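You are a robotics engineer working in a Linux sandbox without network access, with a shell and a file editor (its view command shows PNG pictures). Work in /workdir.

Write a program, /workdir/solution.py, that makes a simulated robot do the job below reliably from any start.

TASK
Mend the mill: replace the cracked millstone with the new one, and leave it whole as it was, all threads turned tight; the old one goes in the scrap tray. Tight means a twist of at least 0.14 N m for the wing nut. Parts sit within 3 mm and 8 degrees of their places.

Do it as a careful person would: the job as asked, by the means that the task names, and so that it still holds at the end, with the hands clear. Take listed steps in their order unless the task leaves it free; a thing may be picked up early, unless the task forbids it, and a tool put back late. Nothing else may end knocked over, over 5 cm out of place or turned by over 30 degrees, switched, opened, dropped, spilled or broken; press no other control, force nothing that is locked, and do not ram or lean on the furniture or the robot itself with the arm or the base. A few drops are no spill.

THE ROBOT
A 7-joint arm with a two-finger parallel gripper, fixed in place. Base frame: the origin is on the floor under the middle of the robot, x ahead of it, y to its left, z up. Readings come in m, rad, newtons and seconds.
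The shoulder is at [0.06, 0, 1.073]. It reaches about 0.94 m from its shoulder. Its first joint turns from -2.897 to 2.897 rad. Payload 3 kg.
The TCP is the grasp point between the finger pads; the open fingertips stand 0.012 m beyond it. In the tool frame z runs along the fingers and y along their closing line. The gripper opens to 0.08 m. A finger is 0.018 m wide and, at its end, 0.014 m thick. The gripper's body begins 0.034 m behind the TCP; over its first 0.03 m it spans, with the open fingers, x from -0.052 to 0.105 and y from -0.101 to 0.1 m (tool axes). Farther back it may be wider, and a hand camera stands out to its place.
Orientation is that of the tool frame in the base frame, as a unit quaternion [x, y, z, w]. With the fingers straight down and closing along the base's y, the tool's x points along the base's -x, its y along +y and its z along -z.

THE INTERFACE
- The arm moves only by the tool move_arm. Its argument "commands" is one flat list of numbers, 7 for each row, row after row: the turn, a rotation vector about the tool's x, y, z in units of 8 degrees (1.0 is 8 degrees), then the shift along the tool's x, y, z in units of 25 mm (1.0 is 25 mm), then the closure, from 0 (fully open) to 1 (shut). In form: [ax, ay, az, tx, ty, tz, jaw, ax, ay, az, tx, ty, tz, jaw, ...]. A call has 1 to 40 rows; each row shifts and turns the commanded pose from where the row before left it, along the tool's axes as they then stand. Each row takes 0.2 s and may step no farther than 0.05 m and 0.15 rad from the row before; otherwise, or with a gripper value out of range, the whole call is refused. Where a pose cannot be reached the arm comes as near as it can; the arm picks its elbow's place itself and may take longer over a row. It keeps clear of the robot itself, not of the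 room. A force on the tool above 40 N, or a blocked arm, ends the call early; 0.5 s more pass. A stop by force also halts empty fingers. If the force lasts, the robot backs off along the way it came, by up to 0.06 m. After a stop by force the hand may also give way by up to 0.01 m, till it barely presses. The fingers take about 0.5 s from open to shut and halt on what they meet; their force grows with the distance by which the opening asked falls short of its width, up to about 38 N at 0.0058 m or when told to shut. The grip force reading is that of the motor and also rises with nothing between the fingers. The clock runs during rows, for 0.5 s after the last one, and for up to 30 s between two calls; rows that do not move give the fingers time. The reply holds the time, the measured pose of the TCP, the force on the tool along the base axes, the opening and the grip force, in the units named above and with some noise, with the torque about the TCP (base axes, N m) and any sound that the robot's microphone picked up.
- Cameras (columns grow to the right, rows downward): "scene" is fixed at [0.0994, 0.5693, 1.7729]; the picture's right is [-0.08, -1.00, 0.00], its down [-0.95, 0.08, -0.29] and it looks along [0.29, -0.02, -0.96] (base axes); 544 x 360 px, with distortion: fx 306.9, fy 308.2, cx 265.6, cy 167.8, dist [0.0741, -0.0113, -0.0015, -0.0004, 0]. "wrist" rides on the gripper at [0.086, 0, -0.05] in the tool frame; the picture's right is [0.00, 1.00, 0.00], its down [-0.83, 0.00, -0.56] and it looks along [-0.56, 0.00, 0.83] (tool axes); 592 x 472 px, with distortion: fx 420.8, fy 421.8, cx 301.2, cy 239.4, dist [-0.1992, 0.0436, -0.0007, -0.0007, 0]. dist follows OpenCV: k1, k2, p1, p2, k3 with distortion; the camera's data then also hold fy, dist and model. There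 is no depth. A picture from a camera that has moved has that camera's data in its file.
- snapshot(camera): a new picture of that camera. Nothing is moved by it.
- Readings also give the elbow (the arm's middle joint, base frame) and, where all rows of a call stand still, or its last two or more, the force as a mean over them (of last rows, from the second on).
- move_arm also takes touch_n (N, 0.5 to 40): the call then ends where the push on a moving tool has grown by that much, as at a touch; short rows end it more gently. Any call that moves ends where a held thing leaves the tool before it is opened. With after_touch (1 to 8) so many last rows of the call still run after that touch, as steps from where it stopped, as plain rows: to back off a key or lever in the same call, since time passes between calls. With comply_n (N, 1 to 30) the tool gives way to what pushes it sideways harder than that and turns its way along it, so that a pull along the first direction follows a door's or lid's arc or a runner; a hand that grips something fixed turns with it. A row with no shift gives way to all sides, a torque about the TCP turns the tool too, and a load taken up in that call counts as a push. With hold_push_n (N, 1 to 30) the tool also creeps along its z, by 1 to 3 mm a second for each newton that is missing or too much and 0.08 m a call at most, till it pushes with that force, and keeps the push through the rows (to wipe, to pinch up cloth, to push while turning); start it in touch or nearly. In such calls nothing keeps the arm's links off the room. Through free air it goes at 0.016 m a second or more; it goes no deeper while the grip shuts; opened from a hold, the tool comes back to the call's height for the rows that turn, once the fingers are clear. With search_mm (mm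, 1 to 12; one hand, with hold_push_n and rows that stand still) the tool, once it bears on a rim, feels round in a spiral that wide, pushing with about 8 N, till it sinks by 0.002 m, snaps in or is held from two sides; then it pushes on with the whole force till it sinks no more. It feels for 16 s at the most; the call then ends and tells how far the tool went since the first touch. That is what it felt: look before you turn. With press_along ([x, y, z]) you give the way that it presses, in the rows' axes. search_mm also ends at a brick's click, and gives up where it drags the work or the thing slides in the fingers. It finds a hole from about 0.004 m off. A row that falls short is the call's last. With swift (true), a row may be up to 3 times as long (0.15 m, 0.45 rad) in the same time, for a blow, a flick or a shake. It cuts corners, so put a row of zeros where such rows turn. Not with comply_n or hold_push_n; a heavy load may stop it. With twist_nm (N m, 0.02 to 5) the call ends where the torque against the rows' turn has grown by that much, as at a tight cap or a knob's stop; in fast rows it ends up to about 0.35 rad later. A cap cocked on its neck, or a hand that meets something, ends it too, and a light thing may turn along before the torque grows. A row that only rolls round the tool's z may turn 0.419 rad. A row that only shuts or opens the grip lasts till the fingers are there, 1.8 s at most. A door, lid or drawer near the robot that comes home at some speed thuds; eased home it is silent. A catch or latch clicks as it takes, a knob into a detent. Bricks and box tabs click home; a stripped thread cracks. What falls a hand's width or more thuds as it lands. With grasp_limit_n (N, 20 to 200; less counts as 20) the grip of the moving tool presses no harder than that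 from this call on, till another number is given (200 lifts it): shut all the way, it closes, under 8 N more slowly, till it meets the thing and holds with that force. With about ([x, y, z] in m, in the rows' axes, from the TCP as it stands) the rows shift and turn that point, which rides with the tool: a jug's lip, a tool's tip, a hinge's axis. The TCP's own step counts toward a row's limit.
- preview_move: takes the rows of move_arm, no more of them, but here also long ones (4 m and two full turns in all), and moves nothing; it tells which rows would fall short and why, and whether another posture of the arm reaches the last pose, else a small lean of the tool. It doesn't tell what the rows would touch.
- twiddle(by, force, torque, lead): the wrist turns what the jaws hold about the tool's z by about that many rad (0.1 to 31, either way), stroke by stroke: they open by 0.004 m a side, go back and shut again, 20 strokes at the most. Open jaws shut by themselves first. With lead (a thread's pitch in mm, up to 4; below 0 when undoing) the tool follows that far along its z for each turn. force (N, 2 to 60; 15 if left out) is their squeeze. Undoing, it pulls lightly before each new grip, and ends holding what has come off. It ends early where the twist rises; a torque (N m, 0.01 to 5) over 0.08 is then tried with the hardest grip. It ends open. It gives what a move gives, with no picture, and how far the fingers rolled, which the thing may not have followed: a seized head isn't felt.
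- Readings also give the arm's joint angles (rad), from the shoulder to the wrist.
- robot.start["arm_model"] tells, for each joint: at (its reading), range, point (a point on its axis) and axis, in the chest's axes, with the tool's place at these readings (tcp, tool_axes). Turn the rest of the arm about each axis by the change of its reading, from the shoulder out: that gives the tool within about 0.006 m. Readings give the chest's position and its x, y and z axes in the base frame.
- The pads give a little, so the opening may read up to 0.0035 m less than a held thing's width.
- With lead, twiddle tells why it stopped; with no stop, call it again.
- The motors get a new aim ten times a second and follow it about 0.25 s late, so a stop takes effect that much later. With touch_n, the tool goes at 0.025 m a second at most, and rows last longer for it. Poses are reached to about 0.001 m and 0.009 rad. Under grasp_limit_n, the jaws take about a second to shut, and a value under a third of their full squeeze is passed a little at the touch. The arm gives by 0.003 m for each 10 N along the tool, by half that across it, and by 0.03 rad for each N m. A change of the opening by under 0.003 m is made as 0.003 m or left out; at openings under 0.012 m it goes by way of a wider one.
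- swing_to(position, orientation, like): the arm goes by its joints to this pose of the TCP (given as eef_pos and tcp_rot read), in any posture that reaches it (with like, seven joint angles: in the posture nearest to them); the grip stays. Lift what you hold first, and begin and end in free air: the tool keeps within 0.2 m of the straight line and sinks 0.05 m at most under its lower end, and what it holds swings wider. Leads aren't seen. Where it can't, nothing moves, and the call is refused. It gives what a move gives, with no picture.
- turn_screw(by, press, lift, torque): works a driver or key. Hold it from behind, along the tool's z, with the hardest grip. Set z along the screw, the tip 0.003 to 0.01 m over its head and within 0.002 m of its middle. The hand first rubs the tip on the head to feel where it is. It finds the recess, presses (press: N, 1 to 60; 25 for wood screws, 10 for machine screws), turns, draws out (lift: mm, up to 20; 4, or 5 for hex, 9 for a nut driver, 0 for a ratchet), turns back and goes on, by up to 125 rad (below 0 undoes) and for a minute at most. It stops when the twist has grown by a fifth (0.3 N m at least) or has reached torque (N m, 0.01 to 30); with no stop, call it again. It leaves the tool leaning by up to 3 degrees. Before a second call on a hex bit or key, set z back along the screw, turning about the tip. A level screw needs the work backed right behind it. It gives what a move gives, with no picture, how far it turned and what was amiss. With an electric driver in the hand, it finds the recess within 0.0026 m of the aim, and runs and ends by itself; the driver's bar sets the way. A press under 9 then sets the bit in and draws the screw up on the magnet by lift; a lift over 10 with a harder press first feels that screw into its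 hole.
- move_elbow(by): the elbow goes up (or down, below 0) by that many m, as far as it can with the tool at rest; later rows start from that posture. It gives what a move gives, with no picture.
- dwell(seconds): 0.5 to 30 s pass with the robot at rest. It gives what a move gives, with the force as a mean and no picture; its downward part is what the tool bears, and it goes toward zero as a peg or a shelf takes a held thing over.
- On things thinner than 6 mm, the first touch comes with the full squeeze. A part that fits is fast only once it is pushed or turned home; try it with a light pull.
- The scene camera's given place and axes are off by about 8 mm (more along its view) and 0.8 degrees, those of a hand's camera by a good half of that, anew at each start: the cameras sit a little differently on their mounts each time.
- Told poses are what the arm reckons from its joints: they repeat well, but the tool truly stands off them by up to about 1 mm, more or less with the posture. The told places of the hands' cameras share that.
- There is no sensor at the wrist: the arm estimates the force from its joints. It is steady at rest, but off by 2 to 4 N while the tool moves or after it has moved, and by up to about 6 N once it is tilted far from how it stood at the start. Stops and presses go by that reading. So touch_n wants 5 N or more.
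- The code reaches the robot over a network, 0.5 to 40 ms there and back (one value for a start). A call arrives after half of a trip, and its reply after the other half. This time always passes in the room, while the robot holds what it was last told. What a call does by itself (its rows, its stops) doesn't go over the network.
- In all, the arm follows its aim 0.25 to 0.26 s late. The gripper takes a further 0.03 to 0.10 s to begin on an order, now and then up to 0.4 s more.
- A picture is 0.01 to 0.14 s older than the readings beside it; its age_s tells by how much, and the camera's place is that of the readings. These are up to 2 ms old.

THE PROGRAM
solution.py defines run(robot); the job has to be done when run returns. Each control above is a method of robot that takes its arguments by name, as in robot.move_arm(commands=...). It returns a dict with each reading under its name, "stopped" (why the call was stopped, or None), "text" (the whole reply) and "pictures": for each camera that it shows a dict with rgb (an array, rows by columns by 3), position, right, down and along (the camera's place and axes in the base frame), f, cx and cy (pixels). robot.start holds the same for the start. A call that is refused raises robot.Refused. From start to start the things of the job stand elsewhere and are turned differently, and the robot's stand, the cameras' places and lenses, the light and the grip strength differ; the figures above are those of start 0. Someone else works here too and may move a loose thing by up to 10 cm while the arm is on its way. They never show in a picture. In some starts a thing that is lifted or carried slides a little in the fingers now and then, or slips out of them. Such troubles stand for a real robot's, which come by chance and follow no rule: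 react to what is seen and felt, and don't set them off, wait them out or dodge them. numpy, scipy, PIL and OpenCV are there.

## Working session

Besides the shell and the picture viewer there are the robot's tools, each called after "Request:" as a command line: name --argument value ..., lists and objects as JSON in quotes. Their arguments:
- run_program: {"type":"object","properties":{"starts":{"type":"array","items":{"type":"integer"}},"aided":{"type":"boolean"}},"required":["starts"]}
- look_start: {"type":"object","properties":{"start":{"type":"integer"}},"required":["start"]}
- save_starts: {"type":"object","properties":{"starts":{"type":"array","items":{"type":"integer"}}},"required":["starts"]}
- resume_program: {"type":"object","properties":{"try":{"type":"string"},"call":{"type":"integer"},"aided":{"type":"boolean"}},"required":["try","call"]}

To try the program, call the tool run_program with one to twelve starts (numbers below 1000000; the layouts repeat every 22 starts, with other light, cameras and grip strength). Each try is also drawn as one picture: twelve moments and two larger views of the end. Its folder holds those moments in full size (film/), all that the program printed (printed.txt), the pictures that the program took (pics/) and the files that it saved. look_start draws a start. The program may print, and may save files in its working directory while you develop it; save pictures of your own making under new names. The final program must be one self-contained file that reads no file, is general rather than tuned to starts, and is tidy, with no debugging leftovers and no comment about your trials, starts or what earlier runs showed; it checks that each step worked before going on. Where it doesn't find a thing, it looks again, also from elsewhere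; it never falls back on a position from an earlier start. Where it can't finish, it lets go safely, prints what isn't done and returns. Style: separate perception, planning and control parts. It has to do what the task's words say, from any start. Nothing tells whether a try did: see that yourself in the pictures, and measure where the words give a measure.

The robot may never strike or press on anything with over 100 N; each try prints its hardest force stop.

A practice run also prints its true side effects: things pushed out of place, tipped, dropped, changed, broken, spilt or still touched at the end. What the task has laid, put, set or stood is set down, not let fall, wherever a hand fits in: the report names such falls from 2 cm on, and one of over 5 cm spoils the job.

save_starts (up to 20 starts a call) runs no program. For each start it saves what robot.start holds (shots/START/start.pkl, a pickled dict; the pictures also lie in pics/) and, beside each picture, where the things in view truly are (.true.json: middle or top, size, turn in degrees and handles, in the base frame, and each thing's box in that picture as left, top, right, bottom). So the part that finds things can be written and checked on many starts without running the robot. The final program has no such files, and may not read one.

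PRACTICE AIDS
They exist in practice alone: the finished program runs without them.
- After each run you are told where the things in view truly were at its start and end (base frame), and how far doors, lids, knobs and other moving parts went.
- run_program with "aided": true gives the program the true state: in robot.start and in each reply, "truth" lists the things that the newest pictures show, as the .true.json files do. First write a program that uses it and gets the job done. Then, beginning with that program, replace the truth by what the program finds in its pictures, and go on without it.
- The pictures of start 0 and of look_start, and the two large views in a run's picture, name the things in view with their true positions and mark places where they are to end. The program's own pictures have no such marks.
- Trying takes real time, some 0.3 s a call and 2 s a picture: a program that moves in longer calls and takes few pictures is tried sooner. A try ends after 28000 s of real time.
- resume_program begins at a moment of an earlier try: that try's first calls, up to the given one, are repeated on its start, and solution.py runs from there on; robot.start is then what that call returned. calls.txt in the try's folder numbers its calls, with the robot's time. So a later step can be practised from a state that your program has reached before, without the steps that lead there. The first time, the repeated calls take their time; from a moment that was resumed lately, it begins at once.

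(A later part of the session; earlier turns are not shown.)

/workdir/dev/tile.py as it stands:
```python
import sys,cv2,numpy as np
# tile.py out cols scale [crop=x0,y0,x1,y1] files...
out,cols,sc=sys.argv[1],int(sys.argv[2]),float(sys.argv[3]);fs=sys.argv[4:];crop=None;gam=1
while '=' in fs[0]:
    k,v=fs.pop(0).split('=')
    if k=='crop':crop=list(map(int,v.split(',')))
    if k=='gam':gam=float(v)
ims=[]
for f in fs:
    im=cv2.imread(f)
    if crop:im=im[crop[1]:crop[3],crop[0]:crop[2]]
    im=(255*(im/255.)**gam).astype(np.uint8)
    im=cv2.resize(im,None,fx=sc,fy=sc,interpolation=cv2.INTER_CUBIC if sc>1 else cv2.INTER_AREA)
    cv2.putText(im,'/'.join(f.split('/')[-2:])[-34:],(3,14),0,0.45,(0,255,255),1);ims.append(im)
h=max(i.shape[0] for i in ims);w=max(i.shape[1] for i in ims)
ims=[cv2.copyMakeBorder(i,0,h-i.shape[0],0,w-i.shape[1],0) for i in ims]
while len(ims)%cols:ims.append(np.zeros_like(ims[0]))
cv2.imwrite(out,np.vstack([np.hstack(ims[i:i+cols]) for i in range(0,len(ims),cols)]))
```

Request:
run_program --starts '[0,3,7,12,16,18]' --aided true

```text
start 0: the program ran to its end; ended at 22 s after 16 calls; force stops 0; side effects: none; picture: runs/016_start0/film.png
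truly, at the start (base frame, m): seed mill foot middle [0.405, 0.573, 0.815], turned -33.0 degrees; new millstone middle [0.168, 0.645, 0.75], turned 131.0 degrees; runner stone middle [0.405, 0.573, 0.856], turned -33.0 degrees; mill crank middle [0.44, 0.55, 0.887], turned -33.0 degrees; wing nut middle [0.405, 0.573, 0.888], turned -33.0 degrees; cracked millstone middle [0.405, 0.573, 0.832], turned -33.0 degrees; scrap tray top [0.679, 0.41, 0.744], turned -45.0 degrees
truly, at the end (base frame, m): seed mill foot middle [0.405, 0.573, 0.815], turned -33.0 degrees; new millstone middle [0.168, 0.645, 0.75], turned 131.0 degrees; runner stone middle [0.405, 0.573, 0.856], turned -33.0 degrees; mill crank middle [0.44, 0.55, 0.887], turned -33.0 degrees; wing nut middle [0.405, 0.573, 0.888], turned -33.0 degrees; cracked millstone middle [0.405, 0.573, 0.832], turned -33.0 degrees; scrap tray top [0.679, 0.41, 0.744], turned -45.0 degrees
t 2.9 err [-0.   0.3 -0.2] [ 0.1 -0.2  0.1] [0.735, -0.18, 0.272, 2.021, 0.038, 1.555, -0.035] None
t 5.2 err [ 0.4  0.5 -0.7] [ 0.1  0.1 -0.1] [0.827, 0.445, 0.237, 1.655, -0.117, 1.059, 0.941] None
t 8.2 err [-0.1  0.  -0.2] [ 0.1  0.2 -0.1] [0.66, 0.468, 0.436, 1.656, -0.223, 1.068, -0.567] None
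t 11.1 err [ 0.1  0.  -0.1] [ 0.1  0.  -0.2] [0.454, 0.531, 0.691, 1.649, -0.368, 1.096, -2.054] None
t 13.5 err [0.5 0.2 0. ] [-0.1 -0.1  0.3] [0.853, 0.463, 0.387, 1.798, -1.124, 1.103, -1.098] None
t 20.0 err [-0.7  0.3  0.1] [-0.   0.   0.2] [0.752, 0.384, 0.173, 1.909, 1.009, 0.792, 1.255] None
{'stopped': None, 'text': 'would fall short: row 2 (row 2: joint 2 at its end (1 is at the shoulder); short by 0.32 m and 0.0 rad; no clear posture reaches the last pose from here)', 'would fall short': 'row 2 (row 2: joint 2 at its end (1 is at the shoulder); short by 0.32 m and 0.0 rad; no clear posture reaches the last pose from here)', 'truth': [{'name': 'seed mill foot', 'centre': [0.405, 0.573, 0.815], 'size': [0.2, 0.15, 0.15], 'yaw': -33.0, 'tilt': 0, 'foot_top_z': [0.74, 0.89]}, {'name': 'new millstone', 'centre': [0.168, 0.645, 0.75], 'size': [0.058, 0.06, 0.02], 'yaw': 131.0, 'tilt': 0, 'foot_top_z': [0.74, 0.76]}, {'name': 'runner stone', 'centre': [0.405, 0.573, 0.856], 'size': [0.058, 0.057, 0.028], 'yaw': -33.0, 'tilt': 0, 'foot_top_z': [0.842, 0.87]}, {'name': 'mill crank', 'centre': [0.44, 0.55, 0.887], 'size': [0.111, 0.029, 0.048], 'yaw': -33.0, 'tilt': 2, 'foot_top_z': [0.862, 0.913]}, {'name': 'wing nut', 'centre': [0.405, 0.573, 0.888], 'size': [0.041, 0.018, 0.024], 'yaw': -33.0, 'tilt': 0, 'foot_top_z': [0.876, 0.901]}, {'name': 'cracked millstone', 'centre': [0.405, 0.573, 0.832], 'size': [0.058, 0.06, 0.02], 'yaw': -33.0, 'tilt': 0, 'foot_top_z': [0.822, 0.842]}, {'name': 'scrap tray', 'top': [0.679, 0.41, 0.744], 'size': [0.144, 0.114], 'yaw': -45.0}, {'name': 'seed mill leaflet', 'centre': [0.69, 0.714, 0.873], 'size': [0.42, 0.193, 0.265], 'yaw': -51.0, 'tilt': 0, 'foot_top_z': [0.74, 1.005]}, {'name': 'scrap tray', 'centre': [0.679, 0.41, 0.752],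 'size': [0.15, 0.12, 0.025], 'yaw': -45.0, 'tilt': 0, 'foot_top_z': [0.74, 0.765]}]}
t 22.0 err [-0.2 -0.3 -0.1] [-0.3  0.1  0.3] [0.96, 0.234, 0.405, 2.159, 1.204, 0.51, 1.272] None

start 3: the program ran to its end; ended at 22 s after 16 calls; force stops 0; side effects: none; picture: runs/016_start3/film.png
truly, at the start (base frame, m): seed mill foot middle [0.5, 0.505, 0.815], turned 19.0 degrees; new millstone middle [0.226, 0.505, 0.75], turned -65.0 degrees; runner stone middle [0.5, 0.505, 0.856], turned 19.0 degrees; mill crank middle [0.54, 0.518, 0.887], turned 19.0 degrees; wing nut middle [0.5, 0.505, 0.888], turned 19.0 degrees; cracked millstone middle [0.5, 0.505, 0.832], turned 19.0 degrees; scrap tray top [0.679, 0.339, 0.744], turned -45.0 degrees
truly, at the end (base frame, m): seed mill foot middle [0.5, 0.505, 0.815], turned 19.0 degrees; new millstone middle [0.226, 0.505, 0.75], turned -65.0 degrees; runner stone middle [0.5, 0.505, 0.856], turned 19.0 degrees; mill crank middle [0.54, 0.518, 0.887], turned 19.0 degrees; wing nut middle [0.5, 0.505, 0.888], turned 19.0 degrees; cracked millstone middle [0.5, 0.505, 0.832], turned 19.0 degrees; scrap tray top [0.679, 0.339, 0.744], turned -45.0 degrees
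t 2.3 err [-0.4 -0.3  0.6] [-0.   0.   0.1] [0.965, -0.176, -0.103, 2.021, -0.014, 1.557, 0.016] None
t 4.8 err [ 0.4  0.  -0.9] [0.2 0.3 0.1] [1.002, 0.443, -0.173, 1.649, 0.086, 1.063, 0.822] None
t 7.8 err [-0.1  0.1 -0.6] [ 0.1 -0.1 -0.4] [0.787, 0.433, 0.079, 1.658, -0.038, 1.049, -0.681] None
t 10.7 err [ 0.   0.3 -0.4] [0.  0.2 0.2] [0.611, 0.447, 0.288, 1.658, -0.145, 1.054, -2.178] None
t 13.1 err [ 0.2 -0.1  0.2] [-0.2  0.1  0.2] [1.004, 0.433, 0.009, 1.806, -0.979, 1.0, -1.157] None
t 19.6 err [-0.5 -0.4 -0.3] [0.1 0.1 0.2] [0.93, 0.393, -0.229, 1.892, 1.15, 0.897, 1.194] None
{'stopped': None, 'text': 'would fall short: row 2 (row 2: the arm is stretched; short by 0.32 m and 0.0 rad; no clear posture reaches the last pose from here)', 'would fall short': 'row 2 (row 2: the arm is stretched; short by 0.32 m and 0.0 rad; no clear posture reaches the last pose from here)', 'truth': [{'name': 'seed mill foot', 'centre': [0.5, 0.505, 0.815], 'size': [0.2, 0.15, 0.15], 'yaw': 19.0, 'tilt': 0, 'foot_top_z': [0.74, 0.89]}, {'name': 'new millstone', 'centre': [0.226, 0.505, 0.75], 'size': [0.058, 0.06, 0.02], 'yaw': -65.0, 'tilt': 0, 'foot_top_z': [0.74, 0.76]}, {'name': 'runner stone', 'centre': [0.5, 0.505, 0.856], 'size': [0.058, 0.057, 0.028], 'yaw': 19.0, 'tilt': 0, 'foot_top_z': [0.842, 0.87]}, {'name': 'mill crank', 'centre': [0.54, 0.518, 0.887], 'size': [0.111, 0.029, 0.048], 'yaw': 19.0, 'tilt': 2, 'foot_top_z': [0.862, 0.913]}, {'name': 'wing nut', 'centre': [0.5, 0.505, 0.888], 'size': [0.041, 0.018, 0.024], 'yaw': 19.0, 'tilt': 0, 'foot_top_z': [0.876, 0.901]}, {'name': 'scrap tray', 'top': [0.679, 0.339, 0.744], 'size': [0.144, 0.114], 'yaw': -45.0}, {'name': 'seed mill leaflet', 'centre': [0.721, 0.715, 0.873], 'size': [0.42, 0.193, 0.265], 'yaw': -43.0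, 'tilt': 0, 'foot_top_z': [0.74, 1.005]}, {'name': 'scrap tray', 'centre': [0.679, 0.339, 0.752], 'size': [0.15, 0.12, 0.025], 'yaw': -45.0, 'tilt': 0, 'foot_top_z': [0.74, 0.765]}]}
t 21.9 err [-0.4  0.2 -1.2] [-0.4  0.1 -0. ] [1.143, -0.089, 0.037, 2.536, 1.401, 0.572, 1.089] None

start 7: the program ran to its end; ended at 23 s after 16 calls; force stops 0; side effects: none; picture: runs/016_start7/film.png
truly, at the start (base frame, m): seed mill foot middle [0.659, -0.001, 0.815], turned -128.0 degrees; new millstone middle [0.853, 0.245, 0.75], turned 55.0 degrees; runner stone middle [0.659, -0.001, 0.856], turned -128.0 degrees; mill crank middle [0.634, -0.034, 0.887], turned -128.0 degrees; wing nut middle [0.659, -0.001, 0.888], turned -128.0 degrees; cracked millstone middle [0.659, -0.001, 0.832], turned -128.0 degrees; scrap tray top [0.77, -0.24, 0.744], turned -90.0 degrees
truly, at the end (base frame, m): seed mill foot middle [0.659, -0.001, 0.815], turned -128.0 degrees; new millstone middle [0.853, 0.245, 0.75], turned 55.0 degrees; runner stone middle [0.659, -0.001, 0.856], turned -128.0 degrees; mill crank middle [0.634, -0.034, 0.887], turned -128.0 degrees; wing nut middle [0.659, -0.001, 0.888], turned -128.0 degrees; cracked millstone middle [0.659, -0.001, 0.832], turned -128.0 degrees; scrap tray top [0.77, -0.24, 0.744], turned -90.0 degrees; seed mill leaflet middle [1.041, 0.13, 0.873], turned -83.0 degrees
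t 2.1 err [-0.2 -0.2  0.6] [ 0.2 -0.2 -0.2] [0.302, -0.185, -0.279, 2.023, -0.044, 1.553, 0.037] None
t 4.5 err [0.2 0.2 0.1] [-0.2  0.2  0.2] [0.278, 0.234, -0.295, 1.965, 0.087, 0.955, 0.817] None
t 7.5 err [ 0.1  0.5 -0.4] [-0.1 -0.1 -0.3] [0.12, 0.225, -0.129, 1.967, 0.038, 0.949, -0.728] None
t 10.4 err [0.1 0.7 0.2] [-0.2  0.2 -0.3] [-0.026, 0.223, 0.028, 1.967, -0.014, 0.951, -2.262] None
t 12.9 err [0.4 0.5 0.3] [-0.1  0.2 -0.1] [0.34, 0.251, -0.182, 2.08, -0.979, 0.93, -1.089] None
t 19.6 err [-0.2  0.3 -0.3] [-0.2  0.2  0.2] [0.253, 0.22, -0.41, 2.149, 1.206, 0.873, 1.098] None
{'stopped': None, 'text': 'would fall short: row 2 (row 2: joint 2 at its end (1 is at the shoulder); short by 0.239 m and 0.0 rad; no clear posture reaches the last pose from here)', 'would fall short': 'row 2 (row 2: joint 2 at its end (1 is at the shoulder); short by 0.239 m and 0.0 rad; no clear posture reaches the last pose from here)', 'truth': [{'name': 'seed mill foot', 'centre': [0.659, -0.001, 0.815], 'size': [0.2, 0.15, 0.15], 'yaw': -128.0, 'tilt': 0, 'foot_top_z': [0.74, 0.89]}, {'name': 'new millstone', 'centre': [0.853, 0.245, 0.75], 'size': [0.058, 0.06, 0.02], 'yaw': 55.0, 'tilt': 0, 'foot_top_z': [0.74, 0.76]}, {'name': 'runner stone', 'centre': [0.659, -0.001, 0.856], 'size': [0.058, 0.057, 0.028], 'yaw': -128.0, 'tilt': 0, 'foot_top_z': [0.842, 0.87]}, {'name': 'mill crank', 'centre': [0.634, -0.034, 0.887], 'size': [0.111, 0.029, 0.048], 'yaw': -128.0, 'tilt': 2, 'foot_top_z': [0.862, 0.913]}, {'name': 'wing nut', 'centre': [0.659, -0.001, 0.888], 'size': [0.041, 0.018, 0.024], 'yaw': -128.0, 'tilt': 0, 'foot_top_z': [0.876, 0.901]}, {'name': 'scrap tray', 'top': [0.77, -0.24, 0.744], 'size': [0.144, 0.114], 'yaw': -90.0}, {'name': 'scrap tray', 'centre': [0.77, -0.24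, 0.752], 'size': [0.15, 0.12, 0.025], 'yaw': -90.0, 'tilt': 0, 'foot_top_z': [0.74, 0.765]}, {'name': 'seed mill leaflet', 'centre': [1.041, 0.13, 0.873], 'size': [0.42, 0.193, 0.265], 'yaw': -83.0, 'tilt': 0, 'foot_top_z': [0.74, 1.005]}]}
t 22.8 err [ 0.9 -1.1  0.1] [-0.1 -0.1  0.1] [0.431, 0.723, -0.278, 1.421, 1.18, 0.787, 1.541] None

start 12: the program ran to its end; ended at 24 s after 16 calls; force stops 0; side effects: none; picture: runs/016_start12/film.png
truly, at the start (base frame, m): seed mill foot middle [0.624, -0.007, 0.815], turned -73.0 degrees; new millstone middle [0.58, 0.202, 0.75], turned 64.0 degrees; runner stone middle [0.624, -0.007, 0.856], turned -73.0 degrees; mill crank middle [0.637, -0.047, 0.887], turned -73.0 degrees; wing nut middle [0.624, -0.007, 0.888], turned -73.0 degrees; cracked millstone middle [0.624, -0.007, 0.832], turned -73.0 degrees; scrap tray top [0.67, -0.24, 0.744], turned -90.0 degrees
truly, at the end (base frame, m): seed mill foot middle [0.624, -0.007, 0.815], turned -73.0 degrees; new millstone middle [0.58, 0.202, 0.75], turned 64.0 degrees; runner stone middle [0.624, -0.007, 0.856], turned -73.0 degrees; mill crank middle [0.637, -0.047, 0.887], turned -73.0 degrees; wing nut middle [0.624, -0.007, 0.888], turned -73.0 degrees; cracked millstone middle [0.624, -0.007, 0.832], turned -73.0 degrees; scrap tray top [0.67, -0.24, 0.744], turned -90.0 degrees; seed mill leaflet middle [0.882, 0.031, 0.873], turned -94.0 degrees
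t 3.5 err [0.  0.4 0.2] [-0.  -0.1  0.1] [0.489, -0.195, -0.461, 2.021, -0.07, 1.559, 0.072] None
t 6.0 err [-0.3  0.4  0.1] [0.3 0.4 0.2] [0.436, 0.143, -0.459, 2.096, 0.08, 0.927, 0.82] None
t 9.7 err [-0.6 -0.1  0. ] [ 0.1 -0.1 -0.1] [0.312, 0.129, -0.332, 2.107, 0.052, 0.911, -0.737] None
t 12.8 err [-0.3 -0.2  0. ] [ 0.   0.  -0.5] [0.281, 0.131, -0.302, 2.101, 0.049, 0.915, -2.313] None
t 15.2 err [-0.1  0.1  0.7] [0.2 0.3 0.1] [0.496, 0.166, -0.34, 2.206, -0.993, 0.904, -1.051] None
t 21.8 err [-1.2 -0.1  0.4] [-0.1  0.2  0.3] [0.433, 0.138, -0.606, 2.265, 1.216, 0.866, 1.065] None
{'stopped': None, 'text': 'would fall short: row 2 (row 2: joint 2 at its end (1 is at the shoulder); short by 0.204 m and 0.0 rad; no clear posture reaches the last pose from here)', 'would fall short': 'row 2 (row 2: joint 2 at its end (1 is at the shoulder); short by 0.204 m and 0.0 rad; no clear posture reaches the last pose from here)', 'truth': [{'name': 'seed mill foot', 'centre': [0.624, -0.007, 0.815], 'size': [0.2, 0.15, 0.15], 'yaw': -73.0, 'tilt': 0, 'foot_top_z': [0.74, 0.89]}, {'name': 'new millstone', 'centre': [0.58, 0.202, 0.75], 'size': [0.058, 0.06, 0.02], 'yaw': 64.0, 'tilt': 0, 'foot_top_z': [0.74, 0.76]}, {'name': 'runner stone', 'centre': [0.624, -0.007, 0.856], 'size': [0.058, 0.057, 0.028], 'yaw': -73.0, 'tilt': 0, 'foot_top_z': [0.842, 0.87]}, {'name': 'mill crank', 'centre': [0.637, -0.047, 0.887], 'size': [0.111, 0.029, 0.048], 'yaw': -73.0, 'tilt': 2, 'foot_top_z': [0.862, 0.913]}, {'name': 'wing nut', 'centre': [0.624, -0.007, 0.888], 'size': [0.041, 0.018, 0.024], 'yaw': -73.0, 'tilt': 0, 'foot_top_z': [0.876, 0.901]}, {'name': 'cracked millstone', 'centre': [0.624, -0.007, 0.832], 'size': [0.058, 0.06, 0.02], 'yaw': -73.0, 'tilt': 0, 'foot_top_z': [0.822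, 0.842]}, {'name': 'scrap tray', 'top': [0.67, -0.24, 0.744], 'size': [0.144, 0.114], 'yaw': -90.0}, {'name': 'seed mill leaflet', 'centre': [0.882, 0.031, 0.873], 'size': [0.42, 0.193, 0.265], 'yaw': -94.0, 'tilt': 0, 'foot_top_z': [0.74, 1.005]}, {'name': 'scrap tray', 'centre': [0.67, -0.24, 0.752], 'size': [0.15, 0.12, 0.025], 'yaw': -90.0, 'tilt': 0, 'foot_top_z': [0.74, 0.765]}]}
t 24.4 err [ 1.  -0.2  0.1] [ 0.  -0.1 -0. ] [0.648, -0.021, -0.351, 2.45, 1.354, 0.574, 1.133] None

start 16: the program ran to its end; ended at 22 s after 16 calls; force stops 0; side effects: none; picture: runs/016_start16/film.png
truly, at the start (base frame, m): seed mill foot middle [0.551, 0.527, 0.815], turned -69.0 degrees; new millstone middle [0.304, 0.677, 0.75], turned 20.0 degrees; runner stone middle [0.551, 0.527, 0.856], turned -69.0 degrees; mill crank middle [0.566, 0.488, 0.887], turned -69.0 degrees; wing nut middle [0.551, 0.527, 0.888], turned -69.0 degrees; cracked millstone middle [0.551, 0.527, 0.832], turned -69.0 degrees; scrap tray top [0.75, 0.339, 0.744], turned -45.0 degrees
truly, at the end (base frame, m): seed mill foot middle [0.551, 0.527, 0.815], turned -69.0 degrees; new millstone middle [0.304, 0.677, 0.75], turned 20.0 degrees; runner stone middle [0.551, 0.527, 0.856], turned -69.0 degrees; mill crank middle [0.566, 0.488, 0.887], turned -69.0 degrees; wing nut middle [0.551, 0.527, 0.888], turned -69.0 degrees; cracked millstone middle [0.551, 0.527, 0.832], turned -69.0 degrees; scrap tray top [0.75, 0.339, 0.744], turned -45.0 degrees
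t 2.3 err [-0.7  0.3  0.1] [-0.   0.  -0.1] [1.19, -0.183, -0.34, 2.019, -0.051, 1.559, 0.049] None
t 4.7 err [ 0.4 -0.3  0.3] [0.  0.1 0.1] [1.126, 0.646, -0.417, 1.37, 0.267, 1.182, 0.735] None
t 7.6 err [0.1 0.4 0.2] [ 0.2  0.1 -0.2] [0.944, 0.611, -0.164, 1.379, 0.098, 1.161, -0.752] None
t 10.6 err [-0.1  0.3  0.4] [-0.1 -0.2 -0.1] [0.757, 0.609, 0.086, 1.374, -0.052, 1.164, -2.244] None
t 13.0 err [-0.1  0.2  0.5] [ 0.1 -0.   0.1] [1.218, 0.593, -0.312, 1.606, -0.764, 0.942, -1.311] None
t 19.5 err [-0.7  0.2  0.3] [-0.1  0.   0.2] [1.127, 0.585, -0.532, 1.672, 1.276, 1.049, 1.232] None
{'stopped': None, 'text': 'would fall short: row 2 (row 2: the arm is stretched; short by 0.394 m and 0.0 rad; no clear posture reaches the last pose from here)', 'would fall short': 'row 2 (row 2: the arm is stretched; short by 0.394 m and 0.0 rad; no clear posture reaches the last pose from here)', 'truth': [{'name': 'seed mill foot', 'centre': [0.551, 0.527, 0.815], 'size': [0.2, 0.15, 0.15], 'yaw': -69.0, 'tilt': 0, 'foot_top_z': [0.74, 0.89]}, {'name': 'new millstone', 'centre': [0.304, 0.677, 0.75], 'size': [0.058, 0.06, 0.02], 'yaw': 20.0, 'tilt': 0, 'foot_top_z': [0.74, 0.76]}, {'name': 'runner stone', 'centre': [0.551, 0.527, 0.856], 'size': [0.058, 0.057, 0.028], 'yaw': -69.0, 'tilt': 0, 'foot_top_z': [0.842, 0.87]}, {'name': 'mill crank', 'centre': [0.566, 0.488, 0.887], 'size': [0.111, 0.029, 0.048], 'yaw': -69.0, 'tilt': 2, 'foot_top_z': [0.862, 0.913]}, {'name': 'wing nut', 'centre': [0.551, 0.527, 0.888], 'size': [0.041, 0.018, 0.024], 'yaw': -69.0, 'tilt': 0, 'foot_top_z': [0.876, 0.901]}, {'name': 'cracked millstone', 'centre': [0.551, 0.527, 0.832], 'size': [0.058, 0.06, 0.02], 'yaw': -69.0, 'tilt': 0, 'foot_top_z': [0.822, 0.842]}, {'name': 'seed mill leaflet', 'centre':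 [0.735, 0.775, 0.873], 'size': [0.42, 0.193, 0.265], 'yaw': -42.0, 'tilt': 0, 'foot_top_z': [0.74, 1.005]}, {'name': 'scrap tray', 'centre': [0.75, 0.339, 0.752], 'size': [0.15, 0.12, 0.025], 'yaw': -45.0, 'tilt': 0, 'foot_top_z': [0.74, 0.765]}]}
t 21.7 err [-0.7 -0.2 -0.2] [-0.2  0.1 -0.1] [1.504, 0.412, -0.386, 1.909, 1.328, 0.712, 1.304] None

start 18: the program ran to its end; ended at 22 s after 16 calls; force stops 0; side effects: none; picture: runs/016_start18/film.png
truly, at the start (base frame, m): seed mill foot middle [0.758, 0.057, 0.815], turned -93.0 degrees; new millstone middle [0.576, 0.209, 0.75], turned 128.0 degrees; runner stone middle [0.758, 0.057, 0.856], turned -93.0 degrees; mill crank middle [0.756, 0.015, 0.887], turned -93.0 degrees; wing nut middle [0.758, 0.057, 0.888], turned -93.0 degrees; cracked millstone middle [0.758, 0.057, 0.832], turned -93.0 degrees; scrap tray top [0.67, -0.19, 0.744], turned -90.0 degrees
truly, at the end (base frame, m): seed mill foot middle [0.758, 0.057, 0.815], turned -93.0 degrees; new millstone middle [0.576, 0.209, 0.75], turned 128.0 degrees; runner stone middle [0.758, 0.057, 0.856], turned -93.0 degrees; mill crank middle [0.756, 0.015, 0.887], turned -93.0 degrees; wing nut middle [0.758, 0.057, 0.888], turned -93.0 degrees; cracked millstone middle [0.758, 0.057, 0.832], turned -93.0 degrees; scrap tray top [0.67, -0.19, 0.744], turned -90.0 degrees
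t 2.9 err [-0.3  0.1  0.4] [-0.  -0.1  0. ] [-0.086, -0.178, 0.154, 2.023, 0.023, 1.555, -0.021] None
t 5.4 err [ 0.2  0.6 -0.5] [ 0.2  0.2 -0. ] [0.014, 0.538, 0.086, 1.491, -0.047, 1.119, 0.899] None
t 8.4 err [ 0.2  0.1 -0.5] [-0.1 -0.  -0.1] [-0.168, 0.557, 0.316, 1.492, -0.182, 1.124, -0.599] None
t 11.3 err [0.  0.2 0.2] [-0.1  0.3 -0.2] [-0.368, 0.606, 0.583, 1.491, -0.356, 1.147, -2.073] None
t 13.6 err [0.6 1.3 0.5] [-0.1  0.   0.1] [0.031, 0.534, 0.251, 1.665, -1.068, 1.094, -1.164] None
t 20.2 err [ 0.1 -0.7  0. ] [0.2 0.3 0.2] [-0.068, 0.468, 0.03, 1.773, 1.03, 0.855, 1.278] None
{'stopped': None, 'text': 'would fall short: row 2 (row 2: the arm is stretched; short by 0.364 m and 0.0 rad; no clear posture reaches the last pose from here)', 'would fall short': 'row 2 (row 2: the arm is stretched; short by 0.364 m and 0.0 rad; no clear posture reaches the last pose from here)', 'truth': [{'name': 'seed mill foot', 'centre': [0.758, 0.057, 0.815], 'size': [0.2, 0.15, 0.15], 'yaw': -93.0, 'tilt': 0, 'foot_top_z': [0.74, 0.89]}, {'name': 'new millstone', 'centre': [0.576, 0.209, 0.75], 'size': [0.058, 0.06, 0.02], 'yaw': 128.0, 'tilt': 0, 'foot_top_z': [0.74, 0.76]}, {'name': 'runner stone', 'centre': [0.758, 0.057, 0.856], 'size': [0.058, 0.057, 0.028], 'yaw': -93.0, 'tilt': 0, 'foot_top_z': [0.842, 0.87]}, {'name': 'mill crank', 'centre': [0.756, 0.015, 0.887], 'size': [0.111, 0.029, 0.048], 'yaw': -93.0, 'tilt': 2, 'foot_top_z': [0.862, 0.913]}, {'name': 'wing nut', 'centre': [0.758, 0.057, 0.888], 'size': [0.041, 0.018, 0.024], 'yaw': -93.0, 'tilt': 0, 'foot_top_z': [0.876, 0.901]}, {'name': 'scrap tray', 'top': [0.67, -0.19, 0.744], 'size': [0.144, 0.114], 'yaw': -90.0}, {'name': 'seed mill leaflet', 'centre': [0.983, 0.126, 0.873], 'size': [0.42, 0.193, 0.265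], 'yaw': -83.0, 'tilt': 0, 'foot_top_z': [0.74, 1.005]}, {'name': 'scrap tray', 'centre': [0.67, -0.19, 0.752], 'size': [0.15, 0.12, 0.025], 'yaw': -90.0, 'tilt': 0, 'foot_top_z': [0.74, 0.765]}]}
t 22.5 err [-0.2 -0.5 -0.8] [-0.1 -0.2  0. ] [0.103, -0.026, 0.209, 2.459, 1.37, 0.579, 1.126] None
```

```bash
ls /workdir/runs
```

```text
002_start1
003_start9
004_start9
005_start9
006_start9
007_start9
008_start9
009_start9
011_start9
012_start9
013_start9
014_start9
015_start9
016_start0
016_start12
016_start16
016_start18
016_start3
016_start7
```

```bash
cd /workdir; python dev/tile.py dev/a.png 6 0.55 $(for s in 0 3 7 12 16 18; do ls runs/016_start$s/{00,02,03,05,06,07}*.png; done); python dev/tile.py dev/b.png 3 1.1 runs/016_start*/01*.png
```

```text
(no output)
```

View /workdir/dev/a.png

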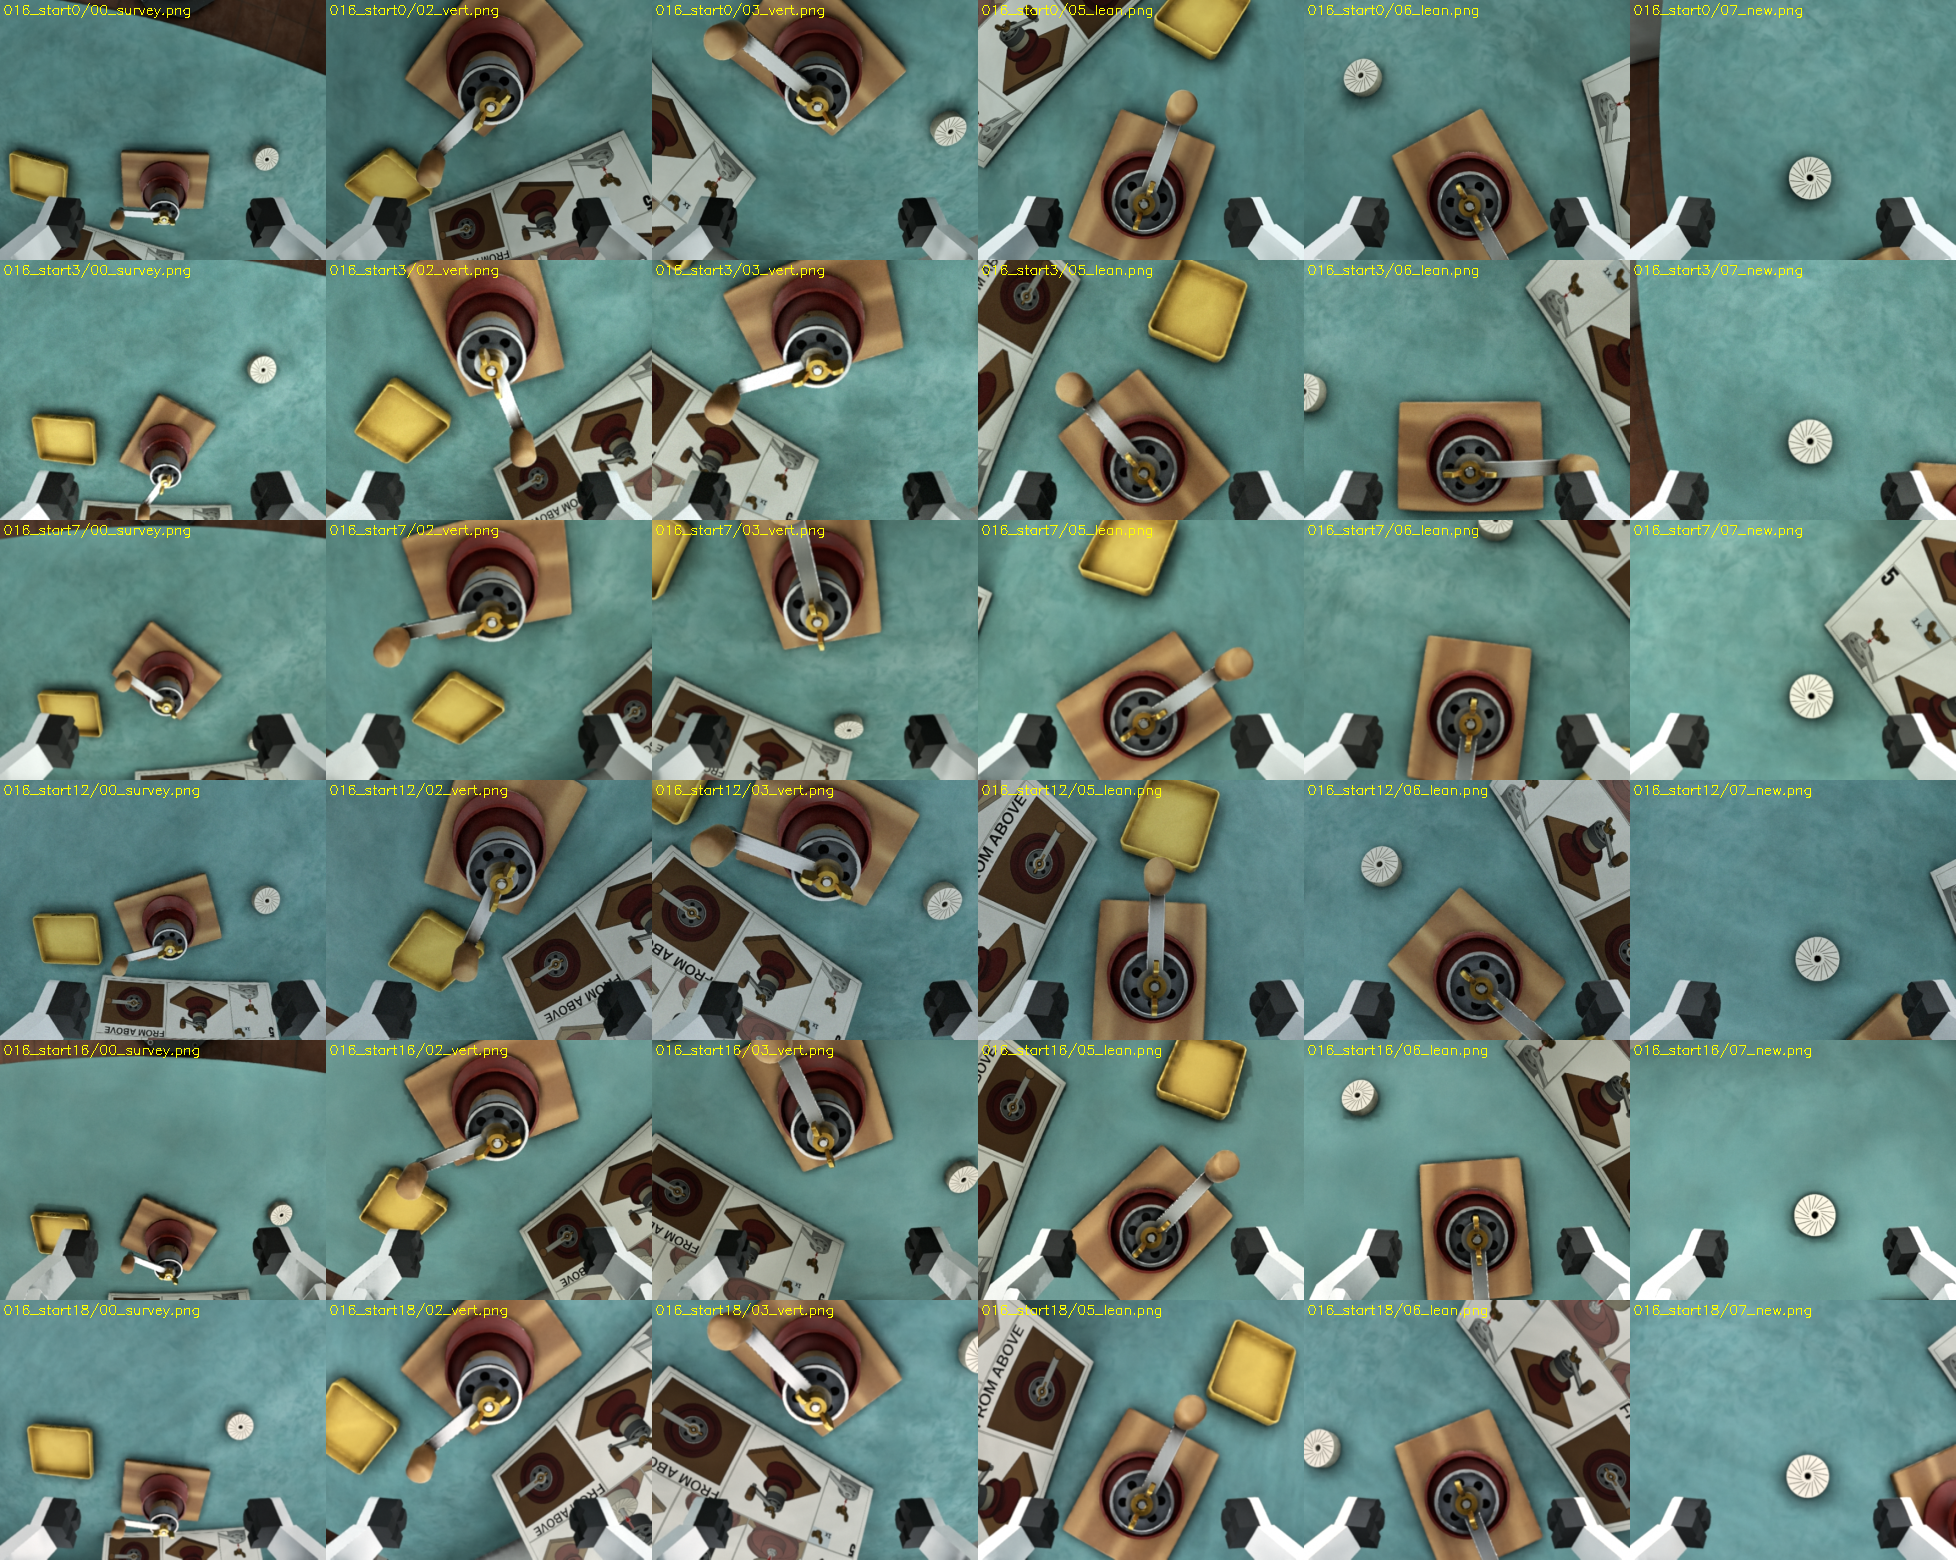

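View /workdir/dev/b.png

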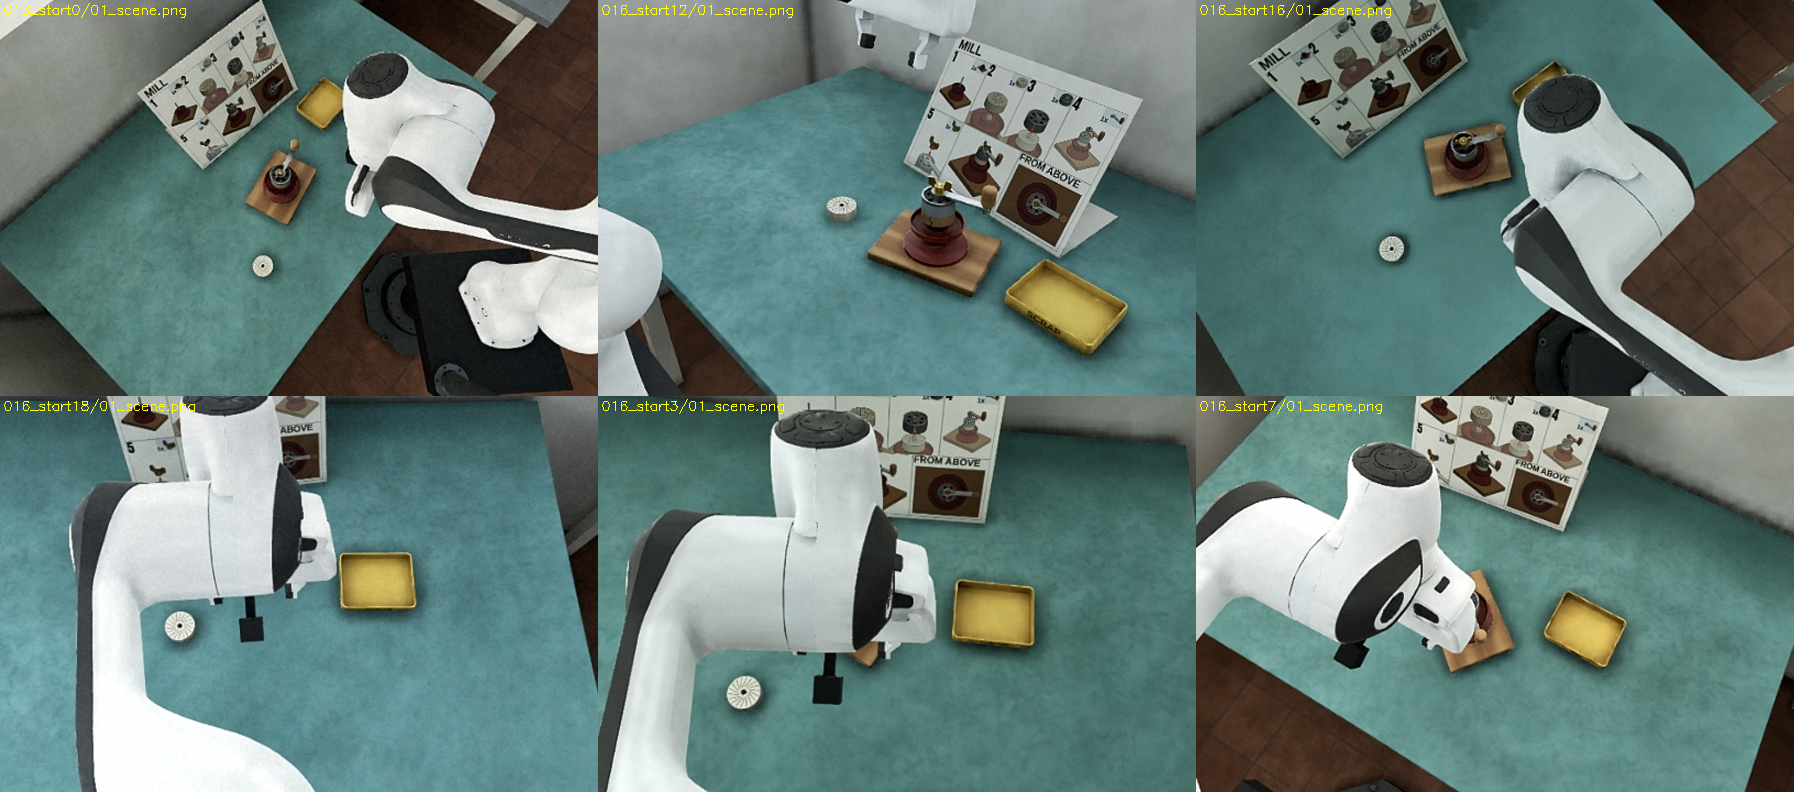

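```bash
cd /workdir; python dev/tile.py dev/a.png 3 1.1 gam=0.75 runs/009_start9/{09,10,11}*.png runs/007_start9/{00,05,06}*.png; python dev/tile.py dev/b.png 3 1.1 gam=0.8 runs/009_start9/{04,07,08}*.png runs/014_start9/{00,03,05}*.png
```

```text
(no output)
```

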